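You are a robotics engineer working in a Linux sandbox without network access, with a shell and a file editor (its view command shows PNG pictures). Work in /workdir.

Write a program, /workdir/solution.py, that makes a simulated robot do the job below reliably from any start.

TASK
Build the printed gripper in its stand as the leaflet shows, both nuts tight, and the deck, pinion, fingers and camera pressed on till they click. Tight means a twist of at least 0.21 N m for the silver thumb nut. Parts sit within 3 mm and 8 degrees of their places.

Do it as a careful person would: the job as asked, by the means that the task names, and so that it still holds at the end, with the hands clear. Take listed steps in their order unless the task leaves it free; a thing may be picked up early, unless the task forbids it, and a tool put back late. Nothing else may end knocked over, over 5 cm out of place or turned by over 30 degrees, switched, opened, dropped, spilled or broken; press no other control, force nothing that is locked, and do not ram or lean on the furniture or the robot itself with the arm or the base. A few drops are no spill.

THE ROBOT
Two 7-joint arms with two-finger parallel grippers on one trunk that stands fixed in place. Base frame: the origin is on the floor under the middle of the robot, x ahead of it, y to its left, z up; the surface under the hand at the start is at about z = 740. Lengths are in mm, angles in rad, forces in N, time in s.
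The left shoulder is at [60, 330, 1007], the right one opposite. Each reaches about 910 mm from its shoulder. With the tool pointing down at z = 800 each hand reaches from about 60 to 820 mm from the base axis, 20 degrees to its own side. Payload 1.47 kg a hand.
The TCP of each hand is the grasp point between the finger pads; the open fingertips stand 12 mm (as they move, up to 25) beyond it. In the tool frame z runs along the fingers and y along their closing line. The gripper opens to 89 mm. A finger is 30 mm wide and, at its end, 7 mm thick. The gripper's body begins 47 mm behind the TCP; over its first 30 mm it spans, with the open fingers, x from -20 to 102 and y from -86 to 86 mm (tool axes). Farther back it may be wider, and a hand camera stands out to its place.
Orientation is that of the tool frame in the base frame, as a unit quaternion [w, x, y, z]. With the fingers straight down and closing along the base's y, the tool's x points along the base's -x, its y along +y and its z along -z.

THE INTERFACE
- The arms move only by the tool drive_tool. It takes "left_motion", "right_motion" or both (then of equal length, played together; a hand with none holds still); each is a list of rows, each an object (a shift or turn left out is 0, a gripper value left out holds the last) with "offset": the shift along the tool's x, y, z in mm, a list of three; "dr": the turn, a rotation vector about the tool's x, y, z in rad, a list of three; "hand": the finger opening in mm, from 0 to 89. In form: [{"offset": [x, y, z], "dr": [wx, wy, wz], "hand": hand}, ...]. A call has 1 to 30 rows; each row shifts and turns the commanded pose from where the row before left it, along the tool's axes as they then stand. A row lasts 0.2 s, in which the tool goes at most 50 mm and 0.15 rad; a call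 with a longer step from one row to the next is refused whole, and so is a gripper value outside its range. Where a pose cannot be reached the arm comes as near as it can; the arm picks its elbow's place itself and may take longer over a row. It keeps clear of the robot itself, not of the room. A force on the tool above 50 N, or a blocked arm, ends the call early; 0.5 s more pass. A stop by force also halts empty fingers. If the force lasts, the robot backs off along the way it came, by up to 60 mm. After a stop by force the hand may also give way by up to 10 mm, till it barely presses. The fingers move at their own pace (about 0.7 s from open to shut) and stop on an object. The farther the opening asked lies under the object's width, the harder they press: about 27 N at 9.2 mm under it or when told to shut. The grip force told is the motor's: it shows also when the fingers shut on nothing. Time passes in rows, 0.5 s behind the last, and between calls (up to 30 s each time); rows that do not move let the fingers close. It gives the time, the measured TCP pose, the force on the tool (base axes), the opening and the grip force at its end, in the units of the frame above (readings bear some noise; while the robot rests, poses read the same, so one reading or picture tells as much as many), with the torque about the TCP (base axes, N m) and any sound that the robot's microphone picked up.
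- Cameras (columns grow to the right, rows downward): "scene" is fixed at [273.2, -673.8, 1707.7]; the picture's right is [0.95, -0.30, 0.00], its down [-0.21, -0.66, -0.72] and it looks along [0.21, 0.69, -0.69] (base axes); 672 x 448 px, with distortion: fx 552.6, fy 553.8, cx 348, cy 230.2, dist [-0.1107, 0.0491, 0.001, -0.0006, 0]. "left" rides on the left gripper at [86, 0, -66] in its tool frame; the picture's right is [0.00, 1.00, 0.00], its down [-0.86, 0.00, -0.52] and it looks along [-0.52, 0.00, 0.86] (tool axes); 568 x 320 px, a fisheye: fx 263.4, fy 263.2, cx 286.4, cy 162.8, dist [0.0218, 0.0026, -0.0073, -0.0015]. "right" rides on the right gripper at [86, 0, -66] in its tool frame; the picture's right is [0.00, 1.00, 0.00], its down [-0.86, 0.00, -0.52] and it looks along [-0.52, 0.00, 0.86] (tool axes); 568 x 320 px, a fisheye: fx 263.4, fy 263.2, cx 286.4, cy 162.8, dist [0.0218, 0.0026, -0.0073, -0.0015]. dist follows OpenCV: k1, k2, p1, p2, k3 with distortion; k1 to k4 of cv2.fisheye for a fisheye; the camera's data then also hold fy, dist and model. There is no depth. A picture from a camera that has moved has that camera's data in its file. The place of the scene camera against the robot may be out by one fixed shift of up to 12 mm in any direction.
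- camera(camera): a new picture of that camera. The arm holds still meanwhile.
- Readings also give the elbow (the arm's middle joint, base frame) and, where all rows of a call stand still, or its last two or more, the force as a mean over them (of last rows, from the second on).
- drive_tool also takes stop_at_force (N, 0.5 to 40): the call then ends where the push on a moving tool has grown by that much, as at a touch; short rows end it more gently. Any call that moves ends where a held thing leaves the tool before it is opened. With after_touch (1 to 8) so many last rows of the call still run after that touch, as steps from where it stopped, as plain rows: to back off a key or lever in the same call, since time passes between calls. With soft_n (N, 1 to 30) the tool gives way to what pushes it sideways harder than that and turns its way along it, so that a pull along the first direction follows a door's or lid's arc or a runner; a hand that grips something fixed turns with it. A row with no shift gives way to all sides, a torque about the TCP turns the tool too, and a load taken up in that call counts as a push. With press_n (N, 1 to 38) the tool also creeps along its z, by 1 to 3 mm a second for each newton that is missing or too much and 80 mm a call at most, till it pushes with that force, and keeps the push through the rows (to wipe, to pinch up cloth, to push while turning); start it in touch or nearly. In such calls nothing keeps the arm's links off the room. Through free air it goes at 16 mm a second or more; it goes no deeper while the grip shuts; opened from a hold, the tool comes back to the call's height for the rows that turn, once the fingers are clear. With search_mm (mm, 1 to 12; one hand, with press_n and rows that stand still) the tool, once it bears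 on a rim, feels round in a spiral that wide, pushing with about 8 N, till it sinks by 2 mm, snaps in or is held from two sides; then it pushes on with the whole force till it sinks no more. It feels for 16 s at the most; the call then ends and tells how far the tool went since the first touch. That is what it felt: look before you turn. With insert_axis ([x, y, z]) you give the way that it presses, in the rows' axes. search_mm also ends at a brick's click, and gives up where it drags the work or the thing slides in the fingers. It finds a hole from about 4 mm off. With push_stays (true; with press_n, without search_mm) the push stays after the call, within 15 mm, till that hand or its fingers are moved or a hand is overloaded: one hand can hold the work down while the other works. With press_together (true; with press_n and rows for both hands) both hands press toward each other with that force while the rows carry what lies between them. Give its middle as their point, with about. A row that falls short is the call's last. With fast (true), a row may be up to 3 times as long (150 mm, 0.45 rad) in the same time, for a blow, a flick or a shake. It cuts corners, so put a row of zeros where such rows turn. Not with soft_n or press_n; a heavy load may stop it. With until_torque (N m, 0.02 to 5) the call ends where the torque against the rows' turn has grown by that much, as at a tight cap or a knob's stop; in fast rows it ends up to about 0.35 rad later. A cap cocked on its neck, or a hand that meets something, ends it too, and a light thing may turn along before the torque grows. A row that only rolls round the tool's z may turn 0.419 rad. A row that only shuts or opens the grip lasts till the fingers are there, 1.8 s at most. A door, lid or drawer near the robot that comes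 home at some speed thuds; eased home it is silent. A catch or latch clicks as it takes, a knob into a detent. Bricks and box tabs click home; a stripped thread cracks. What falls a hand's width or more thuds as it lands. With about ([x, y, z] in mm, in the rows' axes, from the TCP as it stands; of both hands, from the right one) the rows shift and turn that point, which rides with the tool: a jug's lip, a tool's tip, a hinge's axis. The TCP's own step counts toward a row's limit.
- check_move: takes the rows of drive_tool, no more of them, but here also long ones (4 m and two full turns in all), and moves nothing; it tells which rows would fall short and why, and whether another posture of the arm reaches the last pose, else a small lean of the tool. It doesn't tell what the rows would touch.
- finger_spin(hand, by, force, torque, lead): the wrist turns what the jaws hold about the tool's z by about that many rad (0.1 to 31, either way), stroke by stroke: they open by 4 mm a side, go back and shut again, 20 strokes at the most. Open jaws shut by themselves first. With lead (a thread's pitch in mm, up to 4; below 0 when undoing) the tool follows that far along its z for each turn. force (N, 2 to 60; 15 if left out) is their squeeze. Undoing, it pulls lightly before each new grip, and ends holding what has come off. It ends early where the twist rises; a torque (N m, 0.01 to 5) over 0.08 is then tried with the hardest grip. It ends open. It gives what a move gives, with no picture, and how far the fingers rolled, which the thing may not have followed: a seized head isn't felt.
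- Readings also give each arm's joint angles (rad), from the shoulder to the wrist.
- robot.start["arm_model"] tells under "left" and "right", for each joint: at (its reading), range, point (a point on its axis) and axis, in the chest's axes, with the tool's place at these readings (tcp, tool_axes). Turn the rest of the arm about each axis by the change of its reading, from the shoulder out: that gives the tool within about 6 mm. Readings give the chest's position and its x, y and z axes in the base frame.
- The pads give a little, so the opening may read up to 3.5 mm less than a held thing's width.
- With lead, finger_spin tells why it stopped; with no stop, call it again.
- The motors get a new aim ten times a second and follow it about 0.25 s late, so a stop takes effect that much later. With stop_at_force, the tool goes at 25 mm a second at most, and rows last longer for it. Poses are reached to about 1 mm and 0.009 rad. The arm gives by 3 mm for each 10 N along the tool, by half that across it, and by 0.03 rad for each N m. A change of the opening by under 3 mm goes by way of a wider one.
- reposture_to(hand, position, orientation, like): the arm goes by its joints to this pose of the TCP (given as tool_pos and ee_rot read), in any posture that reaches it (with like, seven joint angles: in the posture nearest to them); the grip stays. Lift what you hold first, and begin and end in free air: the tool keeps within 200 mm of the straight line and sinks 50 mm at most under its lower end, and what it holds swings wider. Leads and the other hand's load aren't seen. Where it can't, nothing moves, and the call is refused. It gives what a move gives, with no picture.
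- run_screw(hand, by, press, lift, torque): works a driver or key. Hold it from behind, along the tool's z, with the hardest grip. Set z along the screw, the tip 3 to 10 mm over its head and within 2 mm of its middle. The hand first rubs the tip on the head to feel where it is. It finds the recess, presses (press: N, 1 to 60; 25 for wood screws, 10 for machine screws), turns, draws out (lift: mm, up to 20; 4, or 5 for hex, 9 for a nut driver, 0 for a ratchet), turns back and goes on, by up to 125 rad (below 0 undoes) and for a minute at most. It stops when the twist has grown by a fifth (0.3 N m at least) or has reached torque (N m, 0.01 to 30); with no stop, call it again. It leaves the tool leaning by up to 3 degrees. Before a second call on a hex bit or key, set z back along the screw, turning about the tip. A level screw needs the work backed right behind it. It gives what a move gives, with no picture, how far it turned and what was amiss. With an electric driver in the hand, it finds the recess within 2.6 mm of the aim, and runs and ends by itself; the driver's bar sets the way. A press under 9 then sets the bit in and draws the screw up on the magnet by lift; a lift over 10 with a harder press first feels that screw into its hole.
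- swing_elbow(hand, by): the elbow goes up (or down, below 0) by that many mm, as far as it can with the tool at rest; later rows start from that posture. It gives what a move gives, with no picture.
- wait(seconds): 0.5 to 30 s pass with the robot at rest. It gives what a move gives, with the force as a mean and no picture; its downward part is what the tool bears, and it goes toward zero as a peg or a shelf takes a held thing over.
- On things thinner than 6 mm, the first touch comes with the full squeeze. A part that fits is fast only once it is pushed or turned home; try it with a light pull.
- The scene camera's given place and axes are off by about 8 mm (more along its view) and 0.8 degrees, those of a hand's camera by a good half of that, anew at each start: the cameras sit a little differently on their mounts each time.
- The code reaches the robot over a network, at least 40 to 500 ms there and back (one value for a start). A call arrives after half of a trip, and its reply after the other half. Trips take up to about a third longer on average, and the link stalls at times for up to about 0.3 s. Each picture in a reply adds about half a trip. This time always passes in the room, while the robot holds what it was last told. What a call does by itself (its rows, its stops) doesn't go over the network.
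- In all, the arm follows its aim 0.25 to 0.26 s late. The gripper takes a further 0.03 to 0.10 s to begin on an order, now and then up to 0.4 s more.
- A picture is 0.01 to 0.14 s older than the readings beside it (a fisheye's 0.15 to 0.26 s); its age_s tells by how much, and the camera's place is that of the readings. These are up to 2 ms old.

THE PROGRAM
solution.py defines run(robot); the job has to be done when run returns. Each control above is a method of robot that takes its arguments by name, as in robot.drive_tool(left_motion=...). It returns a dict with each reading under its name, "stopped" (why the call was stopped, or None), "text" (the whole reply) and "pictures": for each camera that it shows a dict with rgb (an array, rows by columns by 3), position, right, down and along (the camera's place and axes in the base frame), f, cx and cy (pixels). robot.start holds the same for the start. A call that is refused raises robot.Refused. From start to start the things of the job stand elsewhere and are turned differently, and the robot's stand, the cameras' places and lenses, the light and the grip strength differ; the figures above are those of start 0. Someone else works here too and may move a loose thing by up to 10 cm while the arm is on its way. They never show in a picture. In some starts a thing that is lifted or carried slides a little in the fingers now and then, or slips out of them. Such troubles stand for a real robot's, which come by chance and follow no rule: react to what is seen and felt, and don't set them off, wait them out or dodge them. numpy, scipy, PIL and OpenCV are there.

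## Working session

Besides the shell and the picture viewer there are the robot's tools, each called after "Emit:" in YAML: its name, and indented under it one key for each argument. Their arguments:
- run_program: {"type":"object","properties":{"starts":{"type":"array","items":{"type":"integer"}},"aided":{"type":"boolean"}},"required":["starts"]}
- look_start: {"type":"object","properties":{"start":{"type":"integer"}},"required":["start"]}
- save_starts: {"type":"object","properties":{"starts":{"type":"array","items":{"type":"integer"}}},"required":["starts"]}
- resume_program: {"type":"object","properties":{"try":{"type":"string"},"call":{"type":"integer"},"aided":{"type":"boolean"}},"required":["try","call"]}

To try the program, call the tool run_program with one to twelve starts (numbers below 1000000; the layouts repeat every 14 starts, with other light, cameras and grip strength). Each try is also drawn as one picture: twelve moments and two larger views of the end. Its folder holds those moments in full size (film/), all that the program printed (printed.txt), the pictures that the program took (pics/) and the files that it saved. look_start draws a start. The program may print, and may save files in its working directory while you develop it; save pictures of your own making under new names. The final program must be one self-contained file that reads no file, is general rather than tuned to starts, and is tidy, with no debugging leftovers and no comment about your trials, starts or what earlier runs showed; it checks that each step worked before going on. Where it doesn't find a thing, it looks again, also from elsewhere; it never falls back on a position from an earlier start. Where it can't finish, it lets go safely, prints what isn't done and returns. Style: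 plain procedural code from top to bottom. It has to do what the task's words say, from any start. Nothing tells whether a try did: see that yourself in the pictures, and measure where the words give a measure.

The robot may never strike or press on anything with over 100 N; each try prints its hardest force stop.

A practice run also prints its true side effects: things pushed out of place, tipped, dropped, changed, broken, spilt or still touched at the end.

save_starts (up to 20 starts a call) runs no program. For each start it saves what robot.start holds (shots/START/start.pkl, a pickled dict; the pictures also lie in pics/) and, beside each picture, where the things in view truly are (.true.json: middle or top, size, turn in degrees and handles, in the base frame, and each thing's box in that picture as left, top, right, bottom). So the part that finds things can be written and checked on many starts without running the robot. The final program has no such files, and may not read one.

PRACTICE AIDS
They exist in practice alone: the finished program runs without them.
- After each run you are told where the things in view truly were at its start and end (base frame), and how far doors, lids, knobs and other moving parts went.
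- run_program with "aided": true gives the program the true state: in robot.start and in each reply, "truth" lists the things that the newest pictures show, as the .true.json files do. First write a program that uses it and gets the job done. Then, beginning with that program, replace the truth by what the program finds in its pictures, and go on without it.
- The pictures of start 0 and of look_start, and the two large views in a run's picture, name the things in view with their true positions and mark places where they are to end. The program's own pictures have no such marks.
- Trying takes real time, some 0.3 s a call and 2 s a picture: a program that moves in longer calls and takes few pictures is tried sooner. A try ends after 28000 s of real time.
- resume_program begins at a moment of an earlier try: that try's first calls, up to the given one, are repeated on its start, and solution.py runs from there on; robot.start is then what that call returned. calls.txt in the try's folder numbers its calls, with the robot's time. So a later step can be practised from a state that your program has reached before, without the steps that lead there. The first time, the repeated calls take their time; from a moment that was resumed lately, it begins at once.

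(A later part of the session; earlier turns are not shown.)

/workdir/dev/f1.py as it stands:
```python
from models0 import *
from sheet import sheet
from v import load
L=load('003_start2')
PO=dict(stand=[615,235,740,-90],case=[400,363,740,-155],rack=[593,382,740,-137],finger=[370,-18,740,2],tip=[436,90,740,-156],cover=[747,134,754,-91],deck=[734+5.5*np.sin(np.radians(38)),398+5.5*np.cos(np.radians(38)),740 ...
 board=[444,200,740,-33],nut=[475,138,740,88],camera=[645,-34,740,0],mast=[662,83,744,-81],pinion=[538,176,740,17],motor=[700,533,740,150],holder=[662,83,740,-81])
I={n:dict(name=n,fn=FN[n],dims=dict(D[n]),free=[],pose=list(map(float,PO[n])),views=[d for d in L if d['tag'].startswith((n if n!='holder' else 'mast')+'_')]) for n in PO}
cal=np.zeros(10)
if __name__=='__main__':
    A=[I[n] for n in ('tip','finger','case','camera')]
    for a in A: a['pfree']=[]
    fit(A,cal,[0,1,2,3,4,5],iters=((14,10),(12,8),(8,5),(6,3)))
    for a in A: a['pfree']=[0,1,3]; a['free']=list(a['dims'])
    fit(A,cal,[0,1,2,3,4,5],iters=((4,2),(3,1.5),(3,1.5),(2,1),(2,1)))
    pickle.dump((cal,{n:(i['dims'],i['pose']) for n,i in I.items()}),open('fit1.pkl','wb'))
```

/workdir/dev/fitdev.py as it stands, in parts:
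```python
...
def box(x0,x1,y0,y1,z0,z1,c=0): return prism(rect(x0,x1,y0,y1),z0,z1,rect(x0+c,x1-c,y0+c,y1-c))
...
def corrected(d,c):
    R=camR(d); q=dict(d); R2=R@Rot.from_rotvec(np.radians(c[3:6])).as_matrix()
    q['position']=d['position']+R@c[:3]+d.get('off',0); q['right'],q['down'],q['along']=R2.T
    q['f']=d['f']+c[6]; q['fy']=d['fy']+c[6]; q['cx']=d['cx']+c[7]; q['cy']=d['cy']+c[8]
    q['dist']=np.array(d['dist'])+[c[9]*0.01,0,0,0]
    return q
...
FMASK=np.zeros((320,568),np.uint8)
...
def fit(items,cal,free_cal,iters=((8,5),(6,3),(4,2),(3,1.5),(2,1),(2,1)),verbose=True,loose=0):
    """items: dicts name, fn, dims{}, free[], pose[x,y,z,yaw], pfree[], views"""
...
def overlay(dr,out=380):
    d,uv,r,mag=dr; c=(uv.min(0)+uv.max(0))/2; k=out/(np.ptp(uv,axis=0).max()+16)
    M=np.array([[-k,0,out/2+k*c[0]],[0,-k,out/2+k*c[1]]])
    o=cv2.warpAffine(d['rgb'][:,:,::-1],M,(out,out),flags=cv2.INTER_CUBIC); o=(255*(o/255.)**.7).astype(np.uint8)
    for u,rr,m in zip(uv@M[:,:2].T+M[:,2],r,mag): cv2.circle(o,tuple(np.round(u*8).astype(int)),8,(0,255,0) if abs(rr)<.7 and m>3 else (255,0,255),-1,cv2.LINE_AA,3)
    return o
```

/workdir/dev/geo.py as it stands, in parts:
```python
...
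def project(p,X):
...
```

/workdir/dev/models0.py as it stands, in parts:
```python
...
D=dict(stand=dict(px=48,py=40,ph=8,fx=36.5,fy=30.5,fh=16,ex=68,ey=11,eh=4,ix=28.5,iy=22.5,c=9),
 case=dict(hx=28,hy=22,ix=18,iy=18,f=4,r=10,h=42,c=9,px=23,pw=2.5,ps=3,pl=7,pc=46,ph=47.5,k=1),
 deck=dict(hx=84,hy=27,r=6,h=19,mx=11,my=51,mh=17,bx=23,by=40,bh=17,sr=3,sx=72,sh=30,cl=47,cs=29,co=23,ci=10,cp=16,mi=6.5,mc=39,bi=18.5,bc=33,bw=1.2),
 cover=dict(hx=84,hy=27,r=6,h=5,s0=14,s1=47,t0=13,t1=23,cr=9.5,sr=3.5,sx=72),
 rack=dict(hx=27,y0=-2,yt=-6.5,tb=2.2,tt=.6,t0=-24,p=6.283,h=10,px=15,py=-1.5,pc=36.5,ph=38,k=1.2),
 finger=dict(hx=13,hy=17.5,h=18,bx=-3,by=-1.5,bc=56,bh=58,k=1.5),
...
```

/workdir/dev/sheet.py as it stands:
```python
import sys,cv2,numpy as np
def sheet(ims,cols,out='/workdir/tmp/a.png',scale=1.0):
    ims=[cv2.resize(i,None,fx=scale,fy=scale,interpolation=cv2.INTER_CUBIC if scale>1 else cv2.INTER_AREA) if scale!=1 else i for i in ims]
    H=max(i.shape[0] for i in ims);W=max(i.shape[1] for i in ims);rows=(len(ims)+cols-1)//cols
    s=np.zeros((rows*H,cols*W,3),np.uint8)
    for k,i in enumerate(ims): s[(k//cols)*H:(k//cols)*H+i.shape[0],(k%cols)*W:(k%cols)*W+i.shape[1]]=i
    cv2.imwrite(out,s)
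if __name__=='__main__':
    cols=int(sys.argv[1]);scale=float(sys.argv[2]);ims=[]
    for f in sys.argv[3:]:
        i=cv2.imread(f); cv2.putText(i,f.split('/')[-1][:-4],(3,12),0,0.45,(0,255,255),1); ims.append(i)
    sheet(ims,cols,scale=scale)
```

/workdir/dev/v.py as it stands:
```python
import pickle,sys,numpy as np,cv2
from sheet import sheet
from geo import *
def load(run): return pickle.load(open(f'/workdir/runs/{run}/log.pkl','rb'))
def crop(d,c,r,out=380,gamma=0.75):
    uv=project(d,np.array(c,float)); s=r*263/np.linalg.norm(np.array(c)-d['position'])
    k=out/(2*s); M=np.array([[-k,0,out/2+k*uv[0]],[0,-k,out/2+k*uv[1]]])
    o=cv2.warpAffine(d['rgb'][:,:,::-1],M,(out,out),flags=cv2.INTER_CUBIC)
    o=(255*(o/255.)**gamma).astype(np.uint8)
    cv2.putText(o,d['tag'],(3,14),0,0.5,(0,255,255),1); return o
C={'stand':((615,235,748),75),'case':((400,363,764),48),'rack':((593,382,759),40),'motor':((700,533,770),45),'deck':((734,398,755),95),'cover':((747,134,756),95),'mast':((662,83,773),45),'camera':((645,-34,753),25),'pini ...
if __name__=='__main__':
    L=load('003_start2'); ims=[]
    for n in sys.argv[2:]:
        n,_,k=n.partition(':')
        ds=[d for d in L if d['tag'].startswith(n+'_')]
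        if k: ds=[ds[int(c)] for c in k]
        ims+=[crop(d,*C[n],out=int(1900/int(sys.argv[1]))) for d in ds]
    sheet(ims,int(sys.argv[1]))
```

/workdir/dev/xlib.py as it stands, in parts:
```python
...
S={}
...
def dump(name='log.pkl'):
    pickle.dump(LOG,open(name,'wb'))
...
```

Emit:
run_program:
  starts: [2,0,6,13]
  aided: true

```text
start 2: the program ran to its end; ended at 126 s after 100 calls; force stops 0; side effects: none; picture: runs/004_start2/film.png
truly, at the start (base frame, mm): motor case middle [400.0, 363.0, 764.0], turned -155.0 degrees; stepper motor middle [700.0, 533.0, 770.0], turned 150.0 degrees; deck cover middle [747.0, 134.0, 756.0], turned -91.0 degrees; camera mast middle [662.0, 83.0, 773.0], turned -81.0 degrees; driver board middle [444.0, 200.0, 746.0], turned -33.0 degrees; toothed rack middle [551.0, 475.0, 759.0], turned 64.0 degrees; rubber tip middle [436.0, 90.0, 752.0], turned -156.0 degrees; toothed rack middle [593.0, 382.0, 759.0], turned -137.0 degrees; rubber tip middle [330.0, 122.0, 752.0], turned -61.0 degrees; slide deck middle [734.0, 398.0, 755.0], turned -38.0 degrees; pinion middle [538.0, 176.0, 751.0], turned 17.0 degrees; wrist camera middle [645.0, -34.0, 753.0], turned -174.0 degrees; gripper finger middle [370.0, -18.0, 769.0], turned 2.0 degrees; silver thumb nut middle [475.0, 138.0, 751.0], turned 88.0 degrees; gripper finger middle [832.0, -85.0, 769.0], turned 171.0 degrees; silver thumb nut middle [589.0, 75.0, 751.0], turned -130.0 degrees
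truly, at the end (base frame, mm): motor case middle [400.0, 363.0, 764.0], turned -155.0 degrees; stepper motor middle [700.0, 533.0, 770.0], turned 150.0 degrees; deck cover middle [747.0, 134.0, 756.0], turned -91.0 degrees; camera mast middle [662.0, 83.0, 773.0], turned -81.0 degrees; driver board middle [444.0, 200.0, 746.0], turned -33.0 degrees; toothed rack middle [551.0, 475.0, 759.0], turned 64.0 degrees; rubber tip middle [436.0, 90.0, 752.0], turned -156.0 degrees; toothed rack middle [593.0, 382.0, 759.0], turned -137.0 degrees; rubber tip middle [330.0, 122.0, 752.0], turned -61.0 degrees; slide deck middle [734.0, 398.0, 755.0], turned -38.0 degrees; pinion middle [529.0, 104.0, 751.0], turned 13.0 degrees; wrist camera middle [645.0, -34.0, 753.0], turned -174.0 degrees; gripper finger middle [370.0, -18.0, 769.0], turned 2.0 degrees; silver thumb nut middle [475.0, 138.0, 751.0], turned 88.0 degrees; gripper finger middle [832.0, -85.0, 769.0], turned 171.0 degrees; silver thumb nut middle [589.0, 75.0, 751.0], turned -130.0 degrees
unreach right [605. 229. 834.]
unreach right [618. 220. 832.]
unreach right [587. 233. 832.]
unreach right [581. 242. 830.]

start 0: the program ran to its end; ended at 89 s after 77 calls; force stops 0; side effects: none; picture: runs/004_start0/film.png
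truly, at the start (base frame, mm): motor case middle [453.0, 391.0, 764.0], turned 92.0 degrees; stepper motor middle [681.0, 48.0, 770.0], turned -40.0 degrees; deck cover middle [756.0, 124.0, 756.0], turned -88.0 degrees; camera mast middle [767.0, -107.0, 773.0], turned -78.0 degrees; driver board middle [509.0, -21.0, 746.0], turned -180.0 degrees; toothed rack middle [559.0, 35.0, 759.0], turned 11.0 degrees; rubber tip middle [431.0, 187.0, 752.0], turned 28.0 degrees; toothed rack middle [485.0, 84.0, 759.0], turned 2.0 degrees; rubber tip middle [502.0, 270.0, 752.0], turned -103.0 degrees; slide deck middle [708.0, 379.0, 755.0], turned -84.0 degrees; pinion middle [429.0, 294.0, 751.0], turned 73.0 degrees; wrist camera middle [424.0, 98.0, 753.0], turned -171.0 degrees; gripper finger middle [569.0, 297.0, 769.0], turned -104.0 degrees; silver thumb nut middle [567.0, -14.0, 751.0], turned 158.0 degrees; gripper finger middle [408.0, -95.0, 769.0], turned -45.0 degrees; silver thumb nut middle [683.0, 112.0, 751.0], turned -18.0 degrees
truly, at the end (base frame, mm): motor case middle [453.0, 391.0, 764.0], turned 92.0 degrees; stepper motor middle [681.0, 48.0, 770.0], turned -40.0 degrees; deck cover middle [756.0, 124.0, 756.0], turned -88.0 degrees; camera mast middle [767.0, -107.0, 773.0], turned -78.0 degrees; driver board middle [509.0, -21.0, 746.0], turned -180.0 degrees; toothed rack middle [559.0, 35.0, 759.0], turned 11.0 degrees; rubber tip middle [431.0, 187.0, 752.0], turned 28.0 degrees; toothed rack middle [485.0, 84.0, 759.0], turned 2.0 degrees; rubber tip middle [502.0, 270.0, 752.0], turned -103.0 degrees; slide deck middle [708.0, 379.0, 755.0], turned -84.0 degrees; pinion middle [429.0, 294.0, 751.0], turned 73.0 degrees; wrist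 camera middle [424.0, 98.0, 753.0], turned -171.0 degrees; gripper finger middle [569.0, 297.0, 769.0], turned -104.0 degrees; silver thumb nut middle [567.0, -14.0, 751.0], turned 158.0 degrees; gripper finger middle [408.0, -95.0, 769.0], turned -45.0 degrees; silver thumb nut middle [683.0, 112.0, 751.0], turned -18.0 degrees

start 6: the program ran to its end; ended at 94 s after 71 calls; force stops 0; side effects: none; picture: runs/004_start6/film.png
truly, at the start (base frame, mm): motor case middle [391.0, 235.0, 764.0], turned -72.0 degrees; stepper motor middle [644.0, 313.0, 770.0], turned 17.0 degrees; deck cover middle [779.0, 110.0, 756.0], turned -89.0 degrees; camera mast middle [680.0, -163.0, 773.0], turned -70.0 degrees; driver board middle [422.0, -63.0, 746.0], turned -56.0 degrees; toothed rack middle [539.0, 349.0, 759.0], turned 126.0 degrees; rubber tip middle [361.0, -63.0, 752.0], turned 179.0 degrees; toothed rack middle [714.0, 61.0, 759.0], turned 66.0 degrees; rubber tip middle [526.0, -14.0, 752.0], turned -88.0 degrees; slide deck middle [758.0, 370.0, 755.0], turned 113.0 degrees; pinion middle [449.0, 134.0, 751.0], turned -59.0 degrees; wrist camera middle [494.0, -118.0, 753.0], turned -5.0 degrees; gripper finger middle [576.0, -4.0, 769.0], turned 121.0 degrees; silver thumb nut middle [547.0, -100.0, 751.0], turned 139.0 degrees; gripper finger middle [373.0, 2.0, 769.0], turned -148.0 degrees; silver thumb nut middle [508.0, 211.0, 751.0], turned 98.0 degrees
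truly, at the end (base frame, mm): motor case middle [391.0, 235.0, 764.0], turned -72.0 degrees; stepper motor middle [644.0, 313.0, 770.0], turned 17.0 degrees; deck cover middle [779.0, 110.0, 756.0], turned -89.0 degrees; camera mast middle [680.0, -163.0, 773.0], turned -70.0 degrees; driver board middle [422.0, -63.0, 746.0], turned -56.0 degrees; toothed rack middle [539.0, 349.0, 759.0], turned 126.0 degrees; rubber tip middle [361.0, -63.0, 752.0], turned 179.0 degrees; toothed rack middle [714.0, 61.0, 759.0], turned 66.0 degrees; rubber tip middle [526.0, -14.0, 752.0], turned -88.0 degrees; slide deck middle [758.0, 370.0, 755.0], turned 113.0 degrees; pinion middle [449.0, 134.0, 751.0], turned -59.0 degrees; wrist camera middle [494.0, -118.0, 753.0], turned -5.0 degrees; gripper finger middle [576.0, -4.0, 769.0], turned 121.0 degrees; silver thumb nut middle [547.0, -100.0, 751.0], turned 139.0 degrees; gripper finger middle [373.0, 2.0, 769.0], turned -148.0 degrees; silver thumb nut middle [508.0, 211.0, 751.0], turned 98.0 degrees
unreach right [612. 186. 834.]
unreach right [625. 177. 832.]

start 13: the program ran to its end; ended at 80 s after 71 calls; force stops 0; side effects: none; picture: runs/004_start13/film.png
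truly, at the start (base frame, mm): motor case middle [599.0, 379.0, 764.0], turned 57.0 degrees; stepper motor middle [547.0, 156.0, 770.0], turned -28.0 degrees; deck cover middle [824.0, 70.0, 756.0], turned -80.0 degrees; camera mast middle [711.0, 33.0, 773.0], turned -119.0 degrees; driver board middle [737.0, -73.0, 746.0], turned -127.0 degrees; toothed rack middle [670.0, 454.0, 759.0], turned -162.0 degrees; rubber tip middle [483.0, 204.0, 752.0], turned -49.0 degrees; toothed rack middle [613.0, 469.0, 759.0], turned 104.0 degrees; rubber tip middle [617.0, 300.0, 752.0], turned -137.0 degrees; slide deck middle [814.0, 404.0, 755.0], turned -100.0 degrees; pinion middle [521.0, 306.0, 751.0], turned 85.0 degrees; wrist camera middle [798.0, -147.0, 753.0], turned -76.0 degrees; gripper finger middle [432.0, 316.0, 769.0], turned 104.0 degrees; silver thumb nut middle [636.0, 29.0, 751.0], turned -20.0 degrees; gripper finger middle [605.0, 86.0, 769.0], turned 27.0 degrees; silver thumb nut middle [556.0, 217.0, 751.0], turned -94.0 degrees
truly, at the end (base frame, mm): motor case middle [599.0, 379.0, 764.0], turned 57.0 degrees; stepper motor middle [547.0, 156.0, 770.0], turned -28.0 degrees; deck cover middle [824.0, 70.0, 756.0], turned -80.0 degrees; camera mast middle [711.0, 33.0, 773.0], turned -119.0 degrees; driver board middle [737.0, -73.0, 746.0], turned -127.0 degrees; toothed rack middle [670.0, 454.0, 759.0], turned -162.0 degrees; rubber tip middle [483.0, 204.0, 752.0], turned -49.0 degrees; rubber tip middle [617.0, 300.0, 752.0], turned -137.0 degrees; slide deck middle [814.0, 404.0, 755.0], turned -100.0 degrees; pinion middle [521.0, 306.0, 751.0], turned 85.0 degrees; wrist camera middle [798.0, -147.0, 753.0], turned -76.0 degrees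; gripper finger middle [432.0, 316.0, 769.0], turned 104.0 degrees; silver thumb nut middle [636.0, 29.0, 751.0], turned -20.0 degrees; gripper finger middle [605.0, 86.0, 769.0], turned 27.0 degrees; silver thumb nut middle [556.0, 217.0, 751.0], turned -94.0 degrees; parts block middle [725.0, 59.0, 746.0], turned -119.0 degrees
unreach right [640. 161. 834.]
unreach right [653. 152. 832.]
```

```bash
cd /workdir; ls -l --time-style=full-iso runs/*/log.pkl | cut -c30-; head -12 runs/004*start2/moves.txt
```

```text
5235 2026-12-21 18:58:44.300305744 +0000 runs/003_start2/log.pkl
4750 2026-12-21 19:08:59.492299763 +0000 runs/004_start0/log.pkl
2380 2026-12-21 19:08:47.216299883 +0000 runs/004_start13/log.pkl
0427 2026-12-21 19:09:36.064299408 +0000 runs/004_start2/log.pkl
2380 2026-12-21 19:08:57.036299787 +0000 runs/004_start6/log.pkl
right dt 4.6 [ 0.1  0.2 -0.2] [ 0.4  0.5 -0.1] dq 0.04 None
left dt 5.1 [ 0.  -0.5  0.3] [ 0.  -0.2  0.2] dq 0.26 None
left dt 4.5 [ 0.1 -0.4 -0.1] [ 0.4 -0.2 -0.4] dq 0.01 None
left dt 4.3 [ 0.1 -0.1  0. ] [ 0.  -0.  -0.1] dq 0.02 None
left dt 4.9 [-0.2  0.3 -0.3] [-0.   0.3 -0.3] dq 0.04 None
left dt 3.4 [-0.4  0.3 -0.5] [-0.4  0.4 -0.7] dq 0.01 None
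left dt 3.3 [ 0.2 -0.1 -0.1] [ 0.1  0.1 -0.1] dq 0.01 None
left dt 4.0 [ 0.2 -0.3 -0.4] [ 0.1 -0.3 -0.3] dq 0.02 None
left dt 3.4 [ 0.4  0.3 -0.1] [ 0.2  0.1 -0.3] dq 0.01 None
left dt 3.4 [0.5 0.3 0.5] [-0.2  0.1 -0.3] dq 0.01 None
left dt 3.3 [ 0.3 -0.3 -0.2] [0.4 0.1 0. ] dq 0.01 None
left dt 3.4 [0.3 0.6 0.3] [0.3 0.5 0.1] dq 0.01 None
```

```bash
cd /workdir/dev; export OMP_NUM_THREADS=1 OPENBLAS_NUM_THREADS=1; cat > f3.py <<'E'
from models0 import *
from sheet import sheet
from v import load
L=load('004_start2')
V=[d for d in L if d['tag'].startswith('stand_') and d['hand']=='left']
it=dict(name='stand',fn=stand,dims=dict(D['stand']),free=[],pose=[605,233,740,-90.],views=V,pfree=[0,1,3])
cal=np.array([-2.28,-0.04,-1.75,-0.17,0.09,0.18,0,0,0,0])
fit([it],cal,[],iters=((12,8),(8,5),(6,3),(4,2)),verbose=False)
it['free']=list(it['dims'])
fit([it],cal,[],iters=((8,5),(6,3),(4,2),(3,1.5)),verbose=False)
it['pfree']=[0,1,2,3]
fit([it],cal,[0,1,2,3,4,5],iters=((4,2),(3,1.5),(2,1),(2,1)))
fit([it],cal,[0,1,2,3,4,5,6,7,8,9],iters=((3,1.5),(2,1),(2,1)))
fit([it],cal,[0,1,2,3,4,5,6,7,8,9],iters=((3,1.5),(2,1),(2,1)),loose=0.5)
print([np.round(d['off'],1).tolist() for d in V])
ims=[overlay(it['draw'][k],475) for k in (1,2,4,10)]
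g=lambda t:cv2.resize((255*([d for d in L if d['tag']==t][0]['rgb'][::-1,::-1,::-1]/255.)**.6).astype(np.uint8)[:,94:474],None,fx=1.25,fy=1.25)
ims+=[g(t) for t in ('fingers_89','fingers_40','fingers_10','fingers_0','hand_0','hand_50','hand_89','hand_side','hand_side_far','hand_far')]
sheet(ims,4)
E
python3 f3.py
```

```text
cal [ -3.92   0.02 -15.72  -0.3    0.51  -0.13   0.     0.     0.     0.  ]
stand [603.88 233.   740.52 -89.66] res [0.4  0.62 0.39 0.28 0.38 0.49 0.48 0.46 0.46 0.25 0.29 0.53 0.52] px=51.28? py=43.70? ph=8.26 fx=37.84? fy=32.04? fh=15.91? ex=70.87? ey=12.54 eh=3.47 ix=31.25? iy=24.22? c=5.36?
cal [ -4.26  -0.08 -21.7    0.14   0.56  -0.05   0.19  -0.05  -2.23   4.59]
stand [603.85 233.03 740.9  -89.7 ] res [0.35 0.59 0.34 0.32 0.37 0.43 0.46 0.4  0.42 0.22 0.3  0.5  0.52] px=52.72? py=44.99? ph=7.96 fx=38.93? fy=32.96? fh=15.79? ex=72.12? ey=12.90 eh=3.21 ix=32.19? iy=24.96? c=4.08?
cal [ -3.86   0.6  -20.96   0.55   0.7   -0.07  -0.51   1.05  -3.52   4.67]
stand [603.82 233.16 741.25 -89.67] res [0.29 0.52 0.3  0.22 0.34 0.25 0.28 0.31 0.39 0.17 0.28 0.37 0.38] px=52.52? py=44.90? ph=7.91 fx=38.72? fy=32.83? fh=15.94? ex=71.51? ey=12.84 eh=3.42 ix=32.07? iy=24.91? c=2.68?
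[[0.0, -0.1, 0.1], [-0.0, 0.3, -0.3], [0.1, 0.0, -0.1], [0.1, -0.1, 0.5], [0.1, -0.0, 0.1], [0.2, -0.3, -0.7], [0.1, -0.1, 0.0], [-0.0, -0.2, -0.5], [0.0, 0.3, -0.4], [-0.3, -0.0, 0.1], [-0.3, 0.2, 0.3], [-0.0, -0.0, 0.5], [-0.0, -0.0, 0.4]]
```

View /workdir/tmp/a.png

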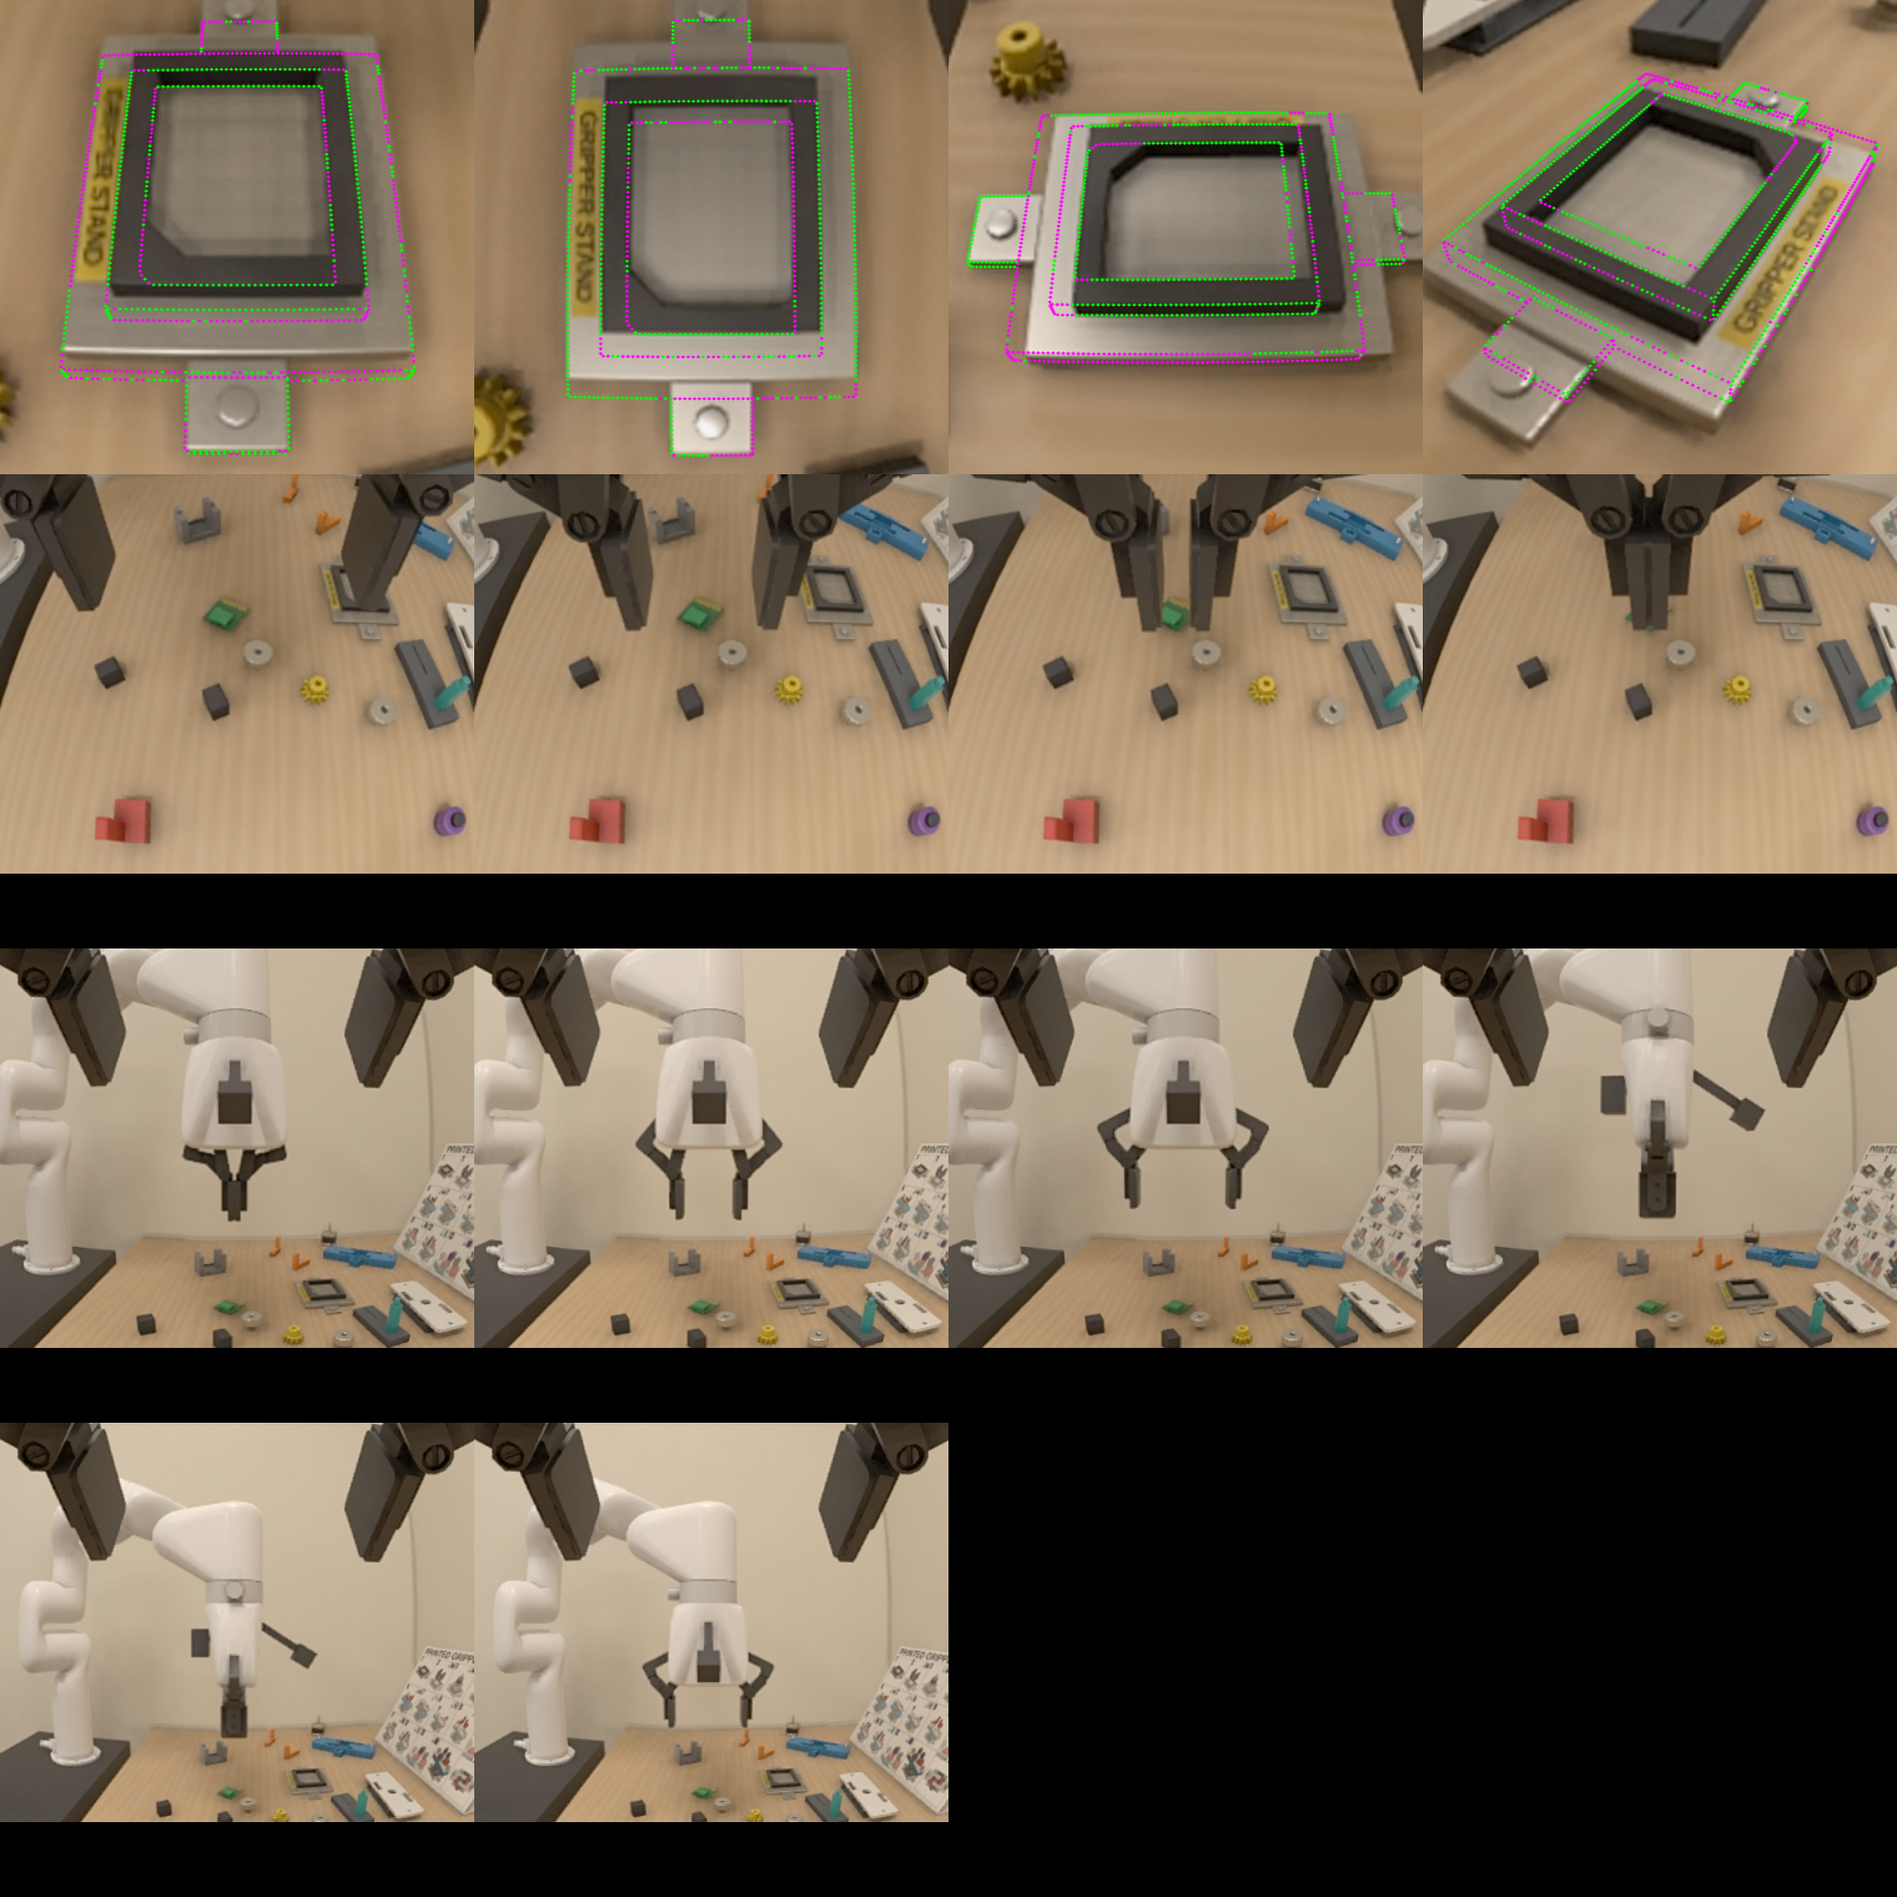

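```bash
cd /workdir/dev; export OMP_NUM_THREADS=1 OPENBLAS_NUM_THREADS=1; cat > f4.py <<'E'
from f1 import *
cal,F=pickle.load(open('fit2.pkl','rb'))
L4=load('004_start2')
V=[d for d in L4 if d['tag'].startswith('stand_') and d['hand']=='left']
for n,i in I.items():
    i['pose']=F[n][1]; i['pose'][2]-=0.7; i['pfree']=[0,1,2,3]
st=I['stand']; st['views']=V; st['pose']=[603.9,241,740,-89.7]; st['dims'].update(px=48,py=40.5,fx=36.5,fy=30.5,fh=14)
fit([st],cal,[],iters=((8,5),(6,3),(4,2)),verbose=False)
st['free']=[k for k in st['dims']]
I['deck']['dims'].update(h=18.5,my=48,mh=15.5,by=42.5,bh=15.5,sx=73.6,cl=46.4,cs=28.3,co=23.2,ci=9.8,mc=38,bc=36.3,bw=1,mi=6.3,sr=2.8)
I['cover']['dims'].update(s0=13.3,s1=46.8,t0=14,t1=23.3,cr=8.7,sx=73.6,sr=3.3)
I['case']['dims'].update(h=41.5,ix=18.3,pw=3); I['rack']['dims'].update(t0=-24.5,px=15.3); I['board']['dims'].update(cx=11,c1=-1.5); I['pinion']['dims'].update(h=9.5);I['holder']['dims'].update(h=12,hy=18)
fix=dict(deck=['hx','hy','sh'],cover=['hx','hy','h'],case=['hx','hy','ph','k'],rack=['hx','ph','k'],finger=['bh'],tip=['h','k'],board=['h','hx','hy','z0'],nut=['h'],camera=['h2','r1'],mast=['h2'],pinion=['h2'],holder=['h'])
for n in fix: I[n]['free']=[k for k in I[n]['dims'] if k not in fix[n]]
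A=[i for n,i in I.items() if n!='motor']
fit(A,cal,[0,1,2,3,4,5],iters=((5,3),(4,2),(3,1.5),(3,1.5),(2,1),(2,1)),loose=0.5)
fit(A,cal,list(range(10)),iters=((2,1),(2,1),(2,1)),loose=0.5,verbose=False); print(np.round(cal,2))
pickle.dump((cal,{n:(i['dims'],i['pose']) for n,i in I.items()}),open('fit3.pkl','wb'))
print([np.round(d['off'],1).tolist() for d in V], np.round(st['rms'],2))
E
python3 f4.py | sed 's/res \[[^]]*\]//'
```

```text
cal [-2.39  0.47 -3.52 -0.19  0.11  0.2   0.    0.    0.    0.  ]
stand [603.8  239.87 745.24 -90.02]  px=49.34 py=41.34 ph=3.47 fx=35.95 fy=29.88 fh=11.06 ex=68.46 ey=11.74 eh=-0.17 ix=28.64 iy=22.60 c=9.93
case [ 398.95  362.87  740.13 -154.47]  ix=18.71 iy=18.02 f=5.20 r=9.88 h=42.09 c=9.43 px=23.15 pw=2.96 ps=2.91 pl=6.86 pc=46.43
rack [ 591.67  382.14  740.81 -136.69]  y0=-1.81 yt=-6.27 tb=2.35 tt=0.54 t0=-24.59 p=6.29 h=10.25 px=15.41 py=-1.65 pc=35.88
finger [368.59 -18.71 740.84   2.35]  hx=12.94 hy=17.40 h=18.56 bx=-3.34 by=-1.79 bc=56.28 k=1.57
tip [ 434.95   90.01  740.42 -155.7 ]  hx=8.37 hy=11.32 c=22.99
cover [745.63 134.53 755.28 -91.24]  r=6.67 s0=13.29 s1=46.90 t0=14.07 t1=23.33 cr=8.63 sr=3.26 sx=73.85
deck [735.18 400.01 741.1  -38.33]  r=6.43 h=18.16 mx=10.95 my=47.88 mh=14.90 bx=23.00 by=42.38 bh=14.92 sr=2.78 sx=74.08 cl=46.48 cs=28.34 co=23.26 ci=9.79 cp=15.92 mi=6.17 mc=38.16 bi=18.29? bc=36.44 bw=0.93
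board [442.77 199.59 740.13 -32.63]  z1=7.41 cx=10.97 c0=-17.58 c1=-1.76
nut [474.34 138.13 739.54  88.89]  r=13.63 z0=12.74 r2=7.43 ri=3.56
camera [644.4  -34.12 739.8   -3.86]  r=12.90 c=18.20 h=20.16 r2=6.77
mast [660.95  82.47 744.25 -80.78]  w=5.93 h=49.82 r=3.78 c=57.70 r2=2.82
pinion [536.43 175.67 739.65  17.14]  rr=9.61 ro=13.84 tb=1.83 tt=0.31 h=9.44 rh=8.15 ri=2.75
holder [660.92  82.52 739.73 -80.77]  x0=-84.70? x1=20.09? hy=18.03 s0=-72.52? s1=-36.22? sw=0.85
[-2.4   0.5  -2.34  0.02 -0.08  0.21 -1.91 -0.9  -0.91  0.34]
[[0.2, 0.3, -0.3], [-0.1, -0.1, 0.1], [0.1, 0.1, -0.2], [-0.2, 0.3, -0.1], [0.1, 0.0, 0.1], [0.1, -0.1, -0.2], [0.1, 0.0, 0.2], [-0.1, 0.1, 0.1], [-0.0, 0.0, -0.7], [0.0, -0.3, -0.3], [-0.4, 0.4, 0.3], [0.1, -0.3, 0.5], [0.1, -0.3, 0.5]] [0.21 0.33 0.37 0.26 0.34 0.28 0.21 0.32 0.24 0.29 0.18 0.28 0.28]
```

```bash
cd /workdir/dev; export OMP_NUM_THREADS=1 OPENBLAS_NUM_THREADS=1
cat > f5.py <<'E'
from models0 import *
from sheet import sheet
from v import load
L=load('004_start2'); g=lambda t:[d for d in L if d['tag']==t][0]
cal=pickle.load(open('fit3.pkl','rb'))[0]
ims=[]
for t,ax,off in (('hand_0',1,5),('hand_20',1,5),('hand_50',1,5),('hand_89',1,5),('hand_side',0,0)):
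    d=g(t); p,R=d['poses']['left']; k=2.2
    U,W=np.meshgrid(np.arange(-100 if ax else -80,100 if ax else 120,1/k),np.arange(-190,40,1/k))
    P=p+U[...,None]*R[:,ax]+W[...,None]*R[:,2]+off*R[:,0]
    uv=project(d,P).astype(np.float32); o=cv2.remap(d['rgb'][:,:,::-1],uv[...,0],uv[...,1],cv2.INTER_CUBIC); o=(255*(o/255.)**.6).astype(np.uint8)
    for u in range(-100,121,20):
        for w in range(-180,41,20): cv2.circle(o,(int((u-U[0,0])*k),int((w+190)*k)),2 if u==0 or w==0 else 1,(0,0,255),-1)
    ims.append(o)
for t in ('fingers_89','fingers_40','fingers_10'):
    d=g(t); q=corrected(d,cal); p,R=d['poses']['left']; k=5
    U,W=np.meshgrid(np.arange(-5,83,1/k),np.arange(-60,40,1/k)); U=U+d['w']['left']/2-10
    P=p+U[...,None]*R[:,1]+W[...,None]*R[:,2]+15*R[:,0]
    uv=project(q,P).astype(np.float32); o=cv2.remap(d['rgb'][:,:,::-1],uv[...,0],uv[...,1],cv2.INTER_CUBIC); o=(255*(o/255.)**.5).astype(np.uint8)
    for u in range(0,70,10):
        for w in range(-60,41,10): cv2.circle(o,(int((u+15)*k),int((w+60)*k)),2 if u==0 or w==0 else 1,(0,0,255),-1)
    ims.append(o); print(d['w'])
sheet(ims,4)
E
python3 f5.py
```

```text
{'left': 89.0, 'right': 88.7}
{'left': 40.0, 'right': 88.7}
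{'left': 10.1, 'right': 88.7}
```

View /workdir/tmp/a.png

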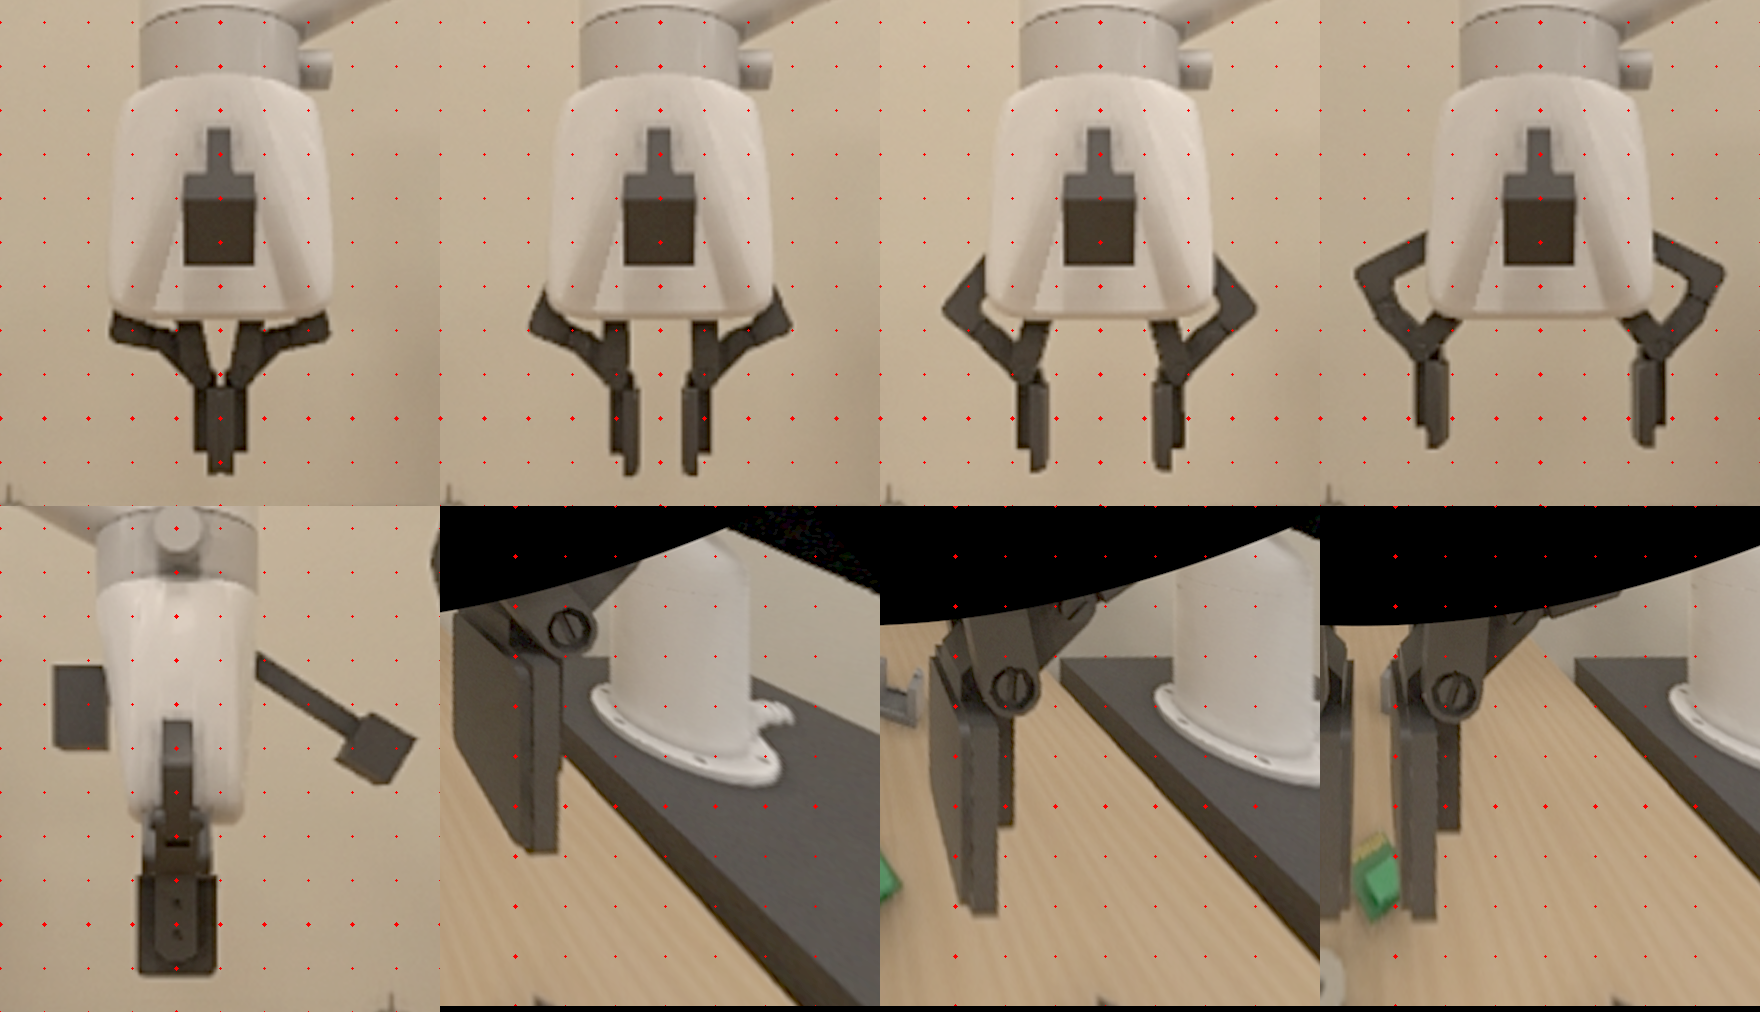

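```bash
cd /workdir/dev; export OMP_NUM_THREADS=1 OPENBLAS_NUM_THREADS=1
cat > f6.py <<'E'
from models0 import *
import fitdev
from sheet import sheet
from v import load
cal0,F=pickle.load(open('fit3.pkl','rb'))
sd=dict(px=49.4,py=41.4,ph=8,fx=36,fy=30,fh=16,ex=68.5,ey=11.7,eh=4.3,ix=28.6,iy=22.6,c=10)
def pads(d):
    d=NS(**d); S=[]
    for s in (1,-1):
        a,b=sorted([s*d.y0,s*d.y1]); S.append(box(-d.x0,d.x0,a,b,d.zb,d.z0))
        a,b=sorted([s*d.y1,s*d.y2]); S.append(box(-d.x1,d.x1,a,b,d.zb,d.z1))
        a,b=sorted([s*d.y2,s*d.y3]); S.append(box(-d.x2,d.x2,a,b,d.zb,d.z2))
    return S,[]
def intool(d):
    p,R=d['poses'][d['hand']]; q=dict(d); q.pop('off',0); q['position']=(d['position']-p)@R
    for k in ('right','down','along'): q[k]=d[k]@R
    return q
ims=[]
fitdev.FMASK0=fitdev.FMASK.copy()
for s,st in ((2,(603.8,239.9)),):
    L=load(f'004_start{s}')
    V=[d for d in L if d['tag'].startswith('stand_') and d['hand']=='left']
    it=dict(name='stand',fn=stand,dims=sd,free=[],pose=[*st,740.3,-90.],views=V,pfree=[0,1,2,3]); cal=np.r_[cal0[:6],0,0,0,0]
    fit([it],cal,range(6),iters=((4,2),(3,1.5),(2,1),(2,1)))
    W=[intool(d) for d in V[:8]]
    for k in ('position','right','down','along'):
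        m=np.mean([w[k] for w in W],0)
        for w in W: w[k]=m
        print(k,np.round(m,4))
    fitdev.FMASK[:]=0; fitdev.FMASK[285:]=1
    pd=dict(name='pads',fn=pads,dims=dict(y0=44.5,y1=46,y2=51,y3=56,x0=15,x1=17,x2=9,z0=11,z1=12,z2=2,zb=-27),free=[],pose=[0,0,0,0.],views=W,pfree=[0,1,2])
    fit([pd],cal,[],iters=((6,3),(4,2)))
    pd['free']=['y0','y1','y2','y3','x1','z0','z2','zb']
    fit([pd],cal,[],iters=((4,2),(3,1.5),(2,1),(2,1)))
    d,uv,r,mag=pd['draw'][2]
    for sel in (uv[:,0]<284,uv[:,0]>284): ims.append(overlay((d,uv[sel],r[sel],mag[sel]),500))
for s in (0,6,13):
    for h in ('left','right'):
        W=[intool(d) for d in load(f'004_start{s}') if d['hand']==h]; print(s,h,np.round(np.mean([w['position'] for w in W],0),2),np.round(np.mean([w['along'] for w in W],0),4),np.round(np.mean([w['right'] for w in W],0),4))
sheet(ims,2)
E
python3 f6.py
```

```text
cal [-2.78 -0.06 -3.1  -0.32  0.18  0.29  0.    0.    0.    0.  ]
stand [603.78 239.85 740.24 -90.1 ] res [0.46 0.45 0.38 0.5  0.36 0.34 0.37 0.32 0.31 0.39 0.38 0.52 0.51] 
position [ 86.1461   0.202  -66.8418]
right [ 1.6e-03  1.0e+00 -3.0e-04]
down [-0.8559  0.0012 -0.5171]
along [-0.5171  0.0011  0.8559]
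cal [-2.78 -0.06 -3.1  -0.32  0.18  0.29  0.    0.    0.    0.  ]
pads [ 0.09  0.   -0.84  0.  ] res [0.59 0.67 0.64 0.56 0.62 0.59 0.57 0.56] 
cal [-2.78 -0.06 -3.1  -0.32  0.18  0.29  0.    0.    0.    0.  ]
pads [-2.44  0.07  1.29  0.  ] res [0.18 0.18 0.16 0.17 0.16 0.17 0.17 0.17] y0=45.97 y1=48.05 y2=53.25 y3=58.35 x1=16.24 z0=11.29 z2=1.97? zb=-27.50?
0 left [ 86.46  -0.28 -66.79] [-5.174e-01  4.000e-04  8.557e-01] [ 8.e-04  1.e+00 -0.e+00]
0 right [ 8.639e+01 -5.000e-02 -6.576e+01] [-0.517 -0.     0.856] [3.e-04 1.e+00 2.e-04]
6 left [ 86.57  -0.16 -66.7 ] [-5.169e-01 -2.000e-04  8.560e-01] [-2.e-04  1.e+00  1.e-04]
6 right [ 8.654e+01  4.000e-02 -6.569e+01] [-5.173e-01  4.000e-04  8.558e-01] [ 2.e-04  1.e+00 -3.e-04]
13 left [ 8.628e+01 -7.000e-02 -6.665e+01] [-5.176e-01  5.000e-04  8.556e-01] [1.5e-03 1.0e+00 3.0e-04]
13 right [ 86.36  -0.12 -65.95] [-5.169e-01  6.000e-04  8.561e-01] [1.5e-03 1.0e+00 2.0e-04]
```

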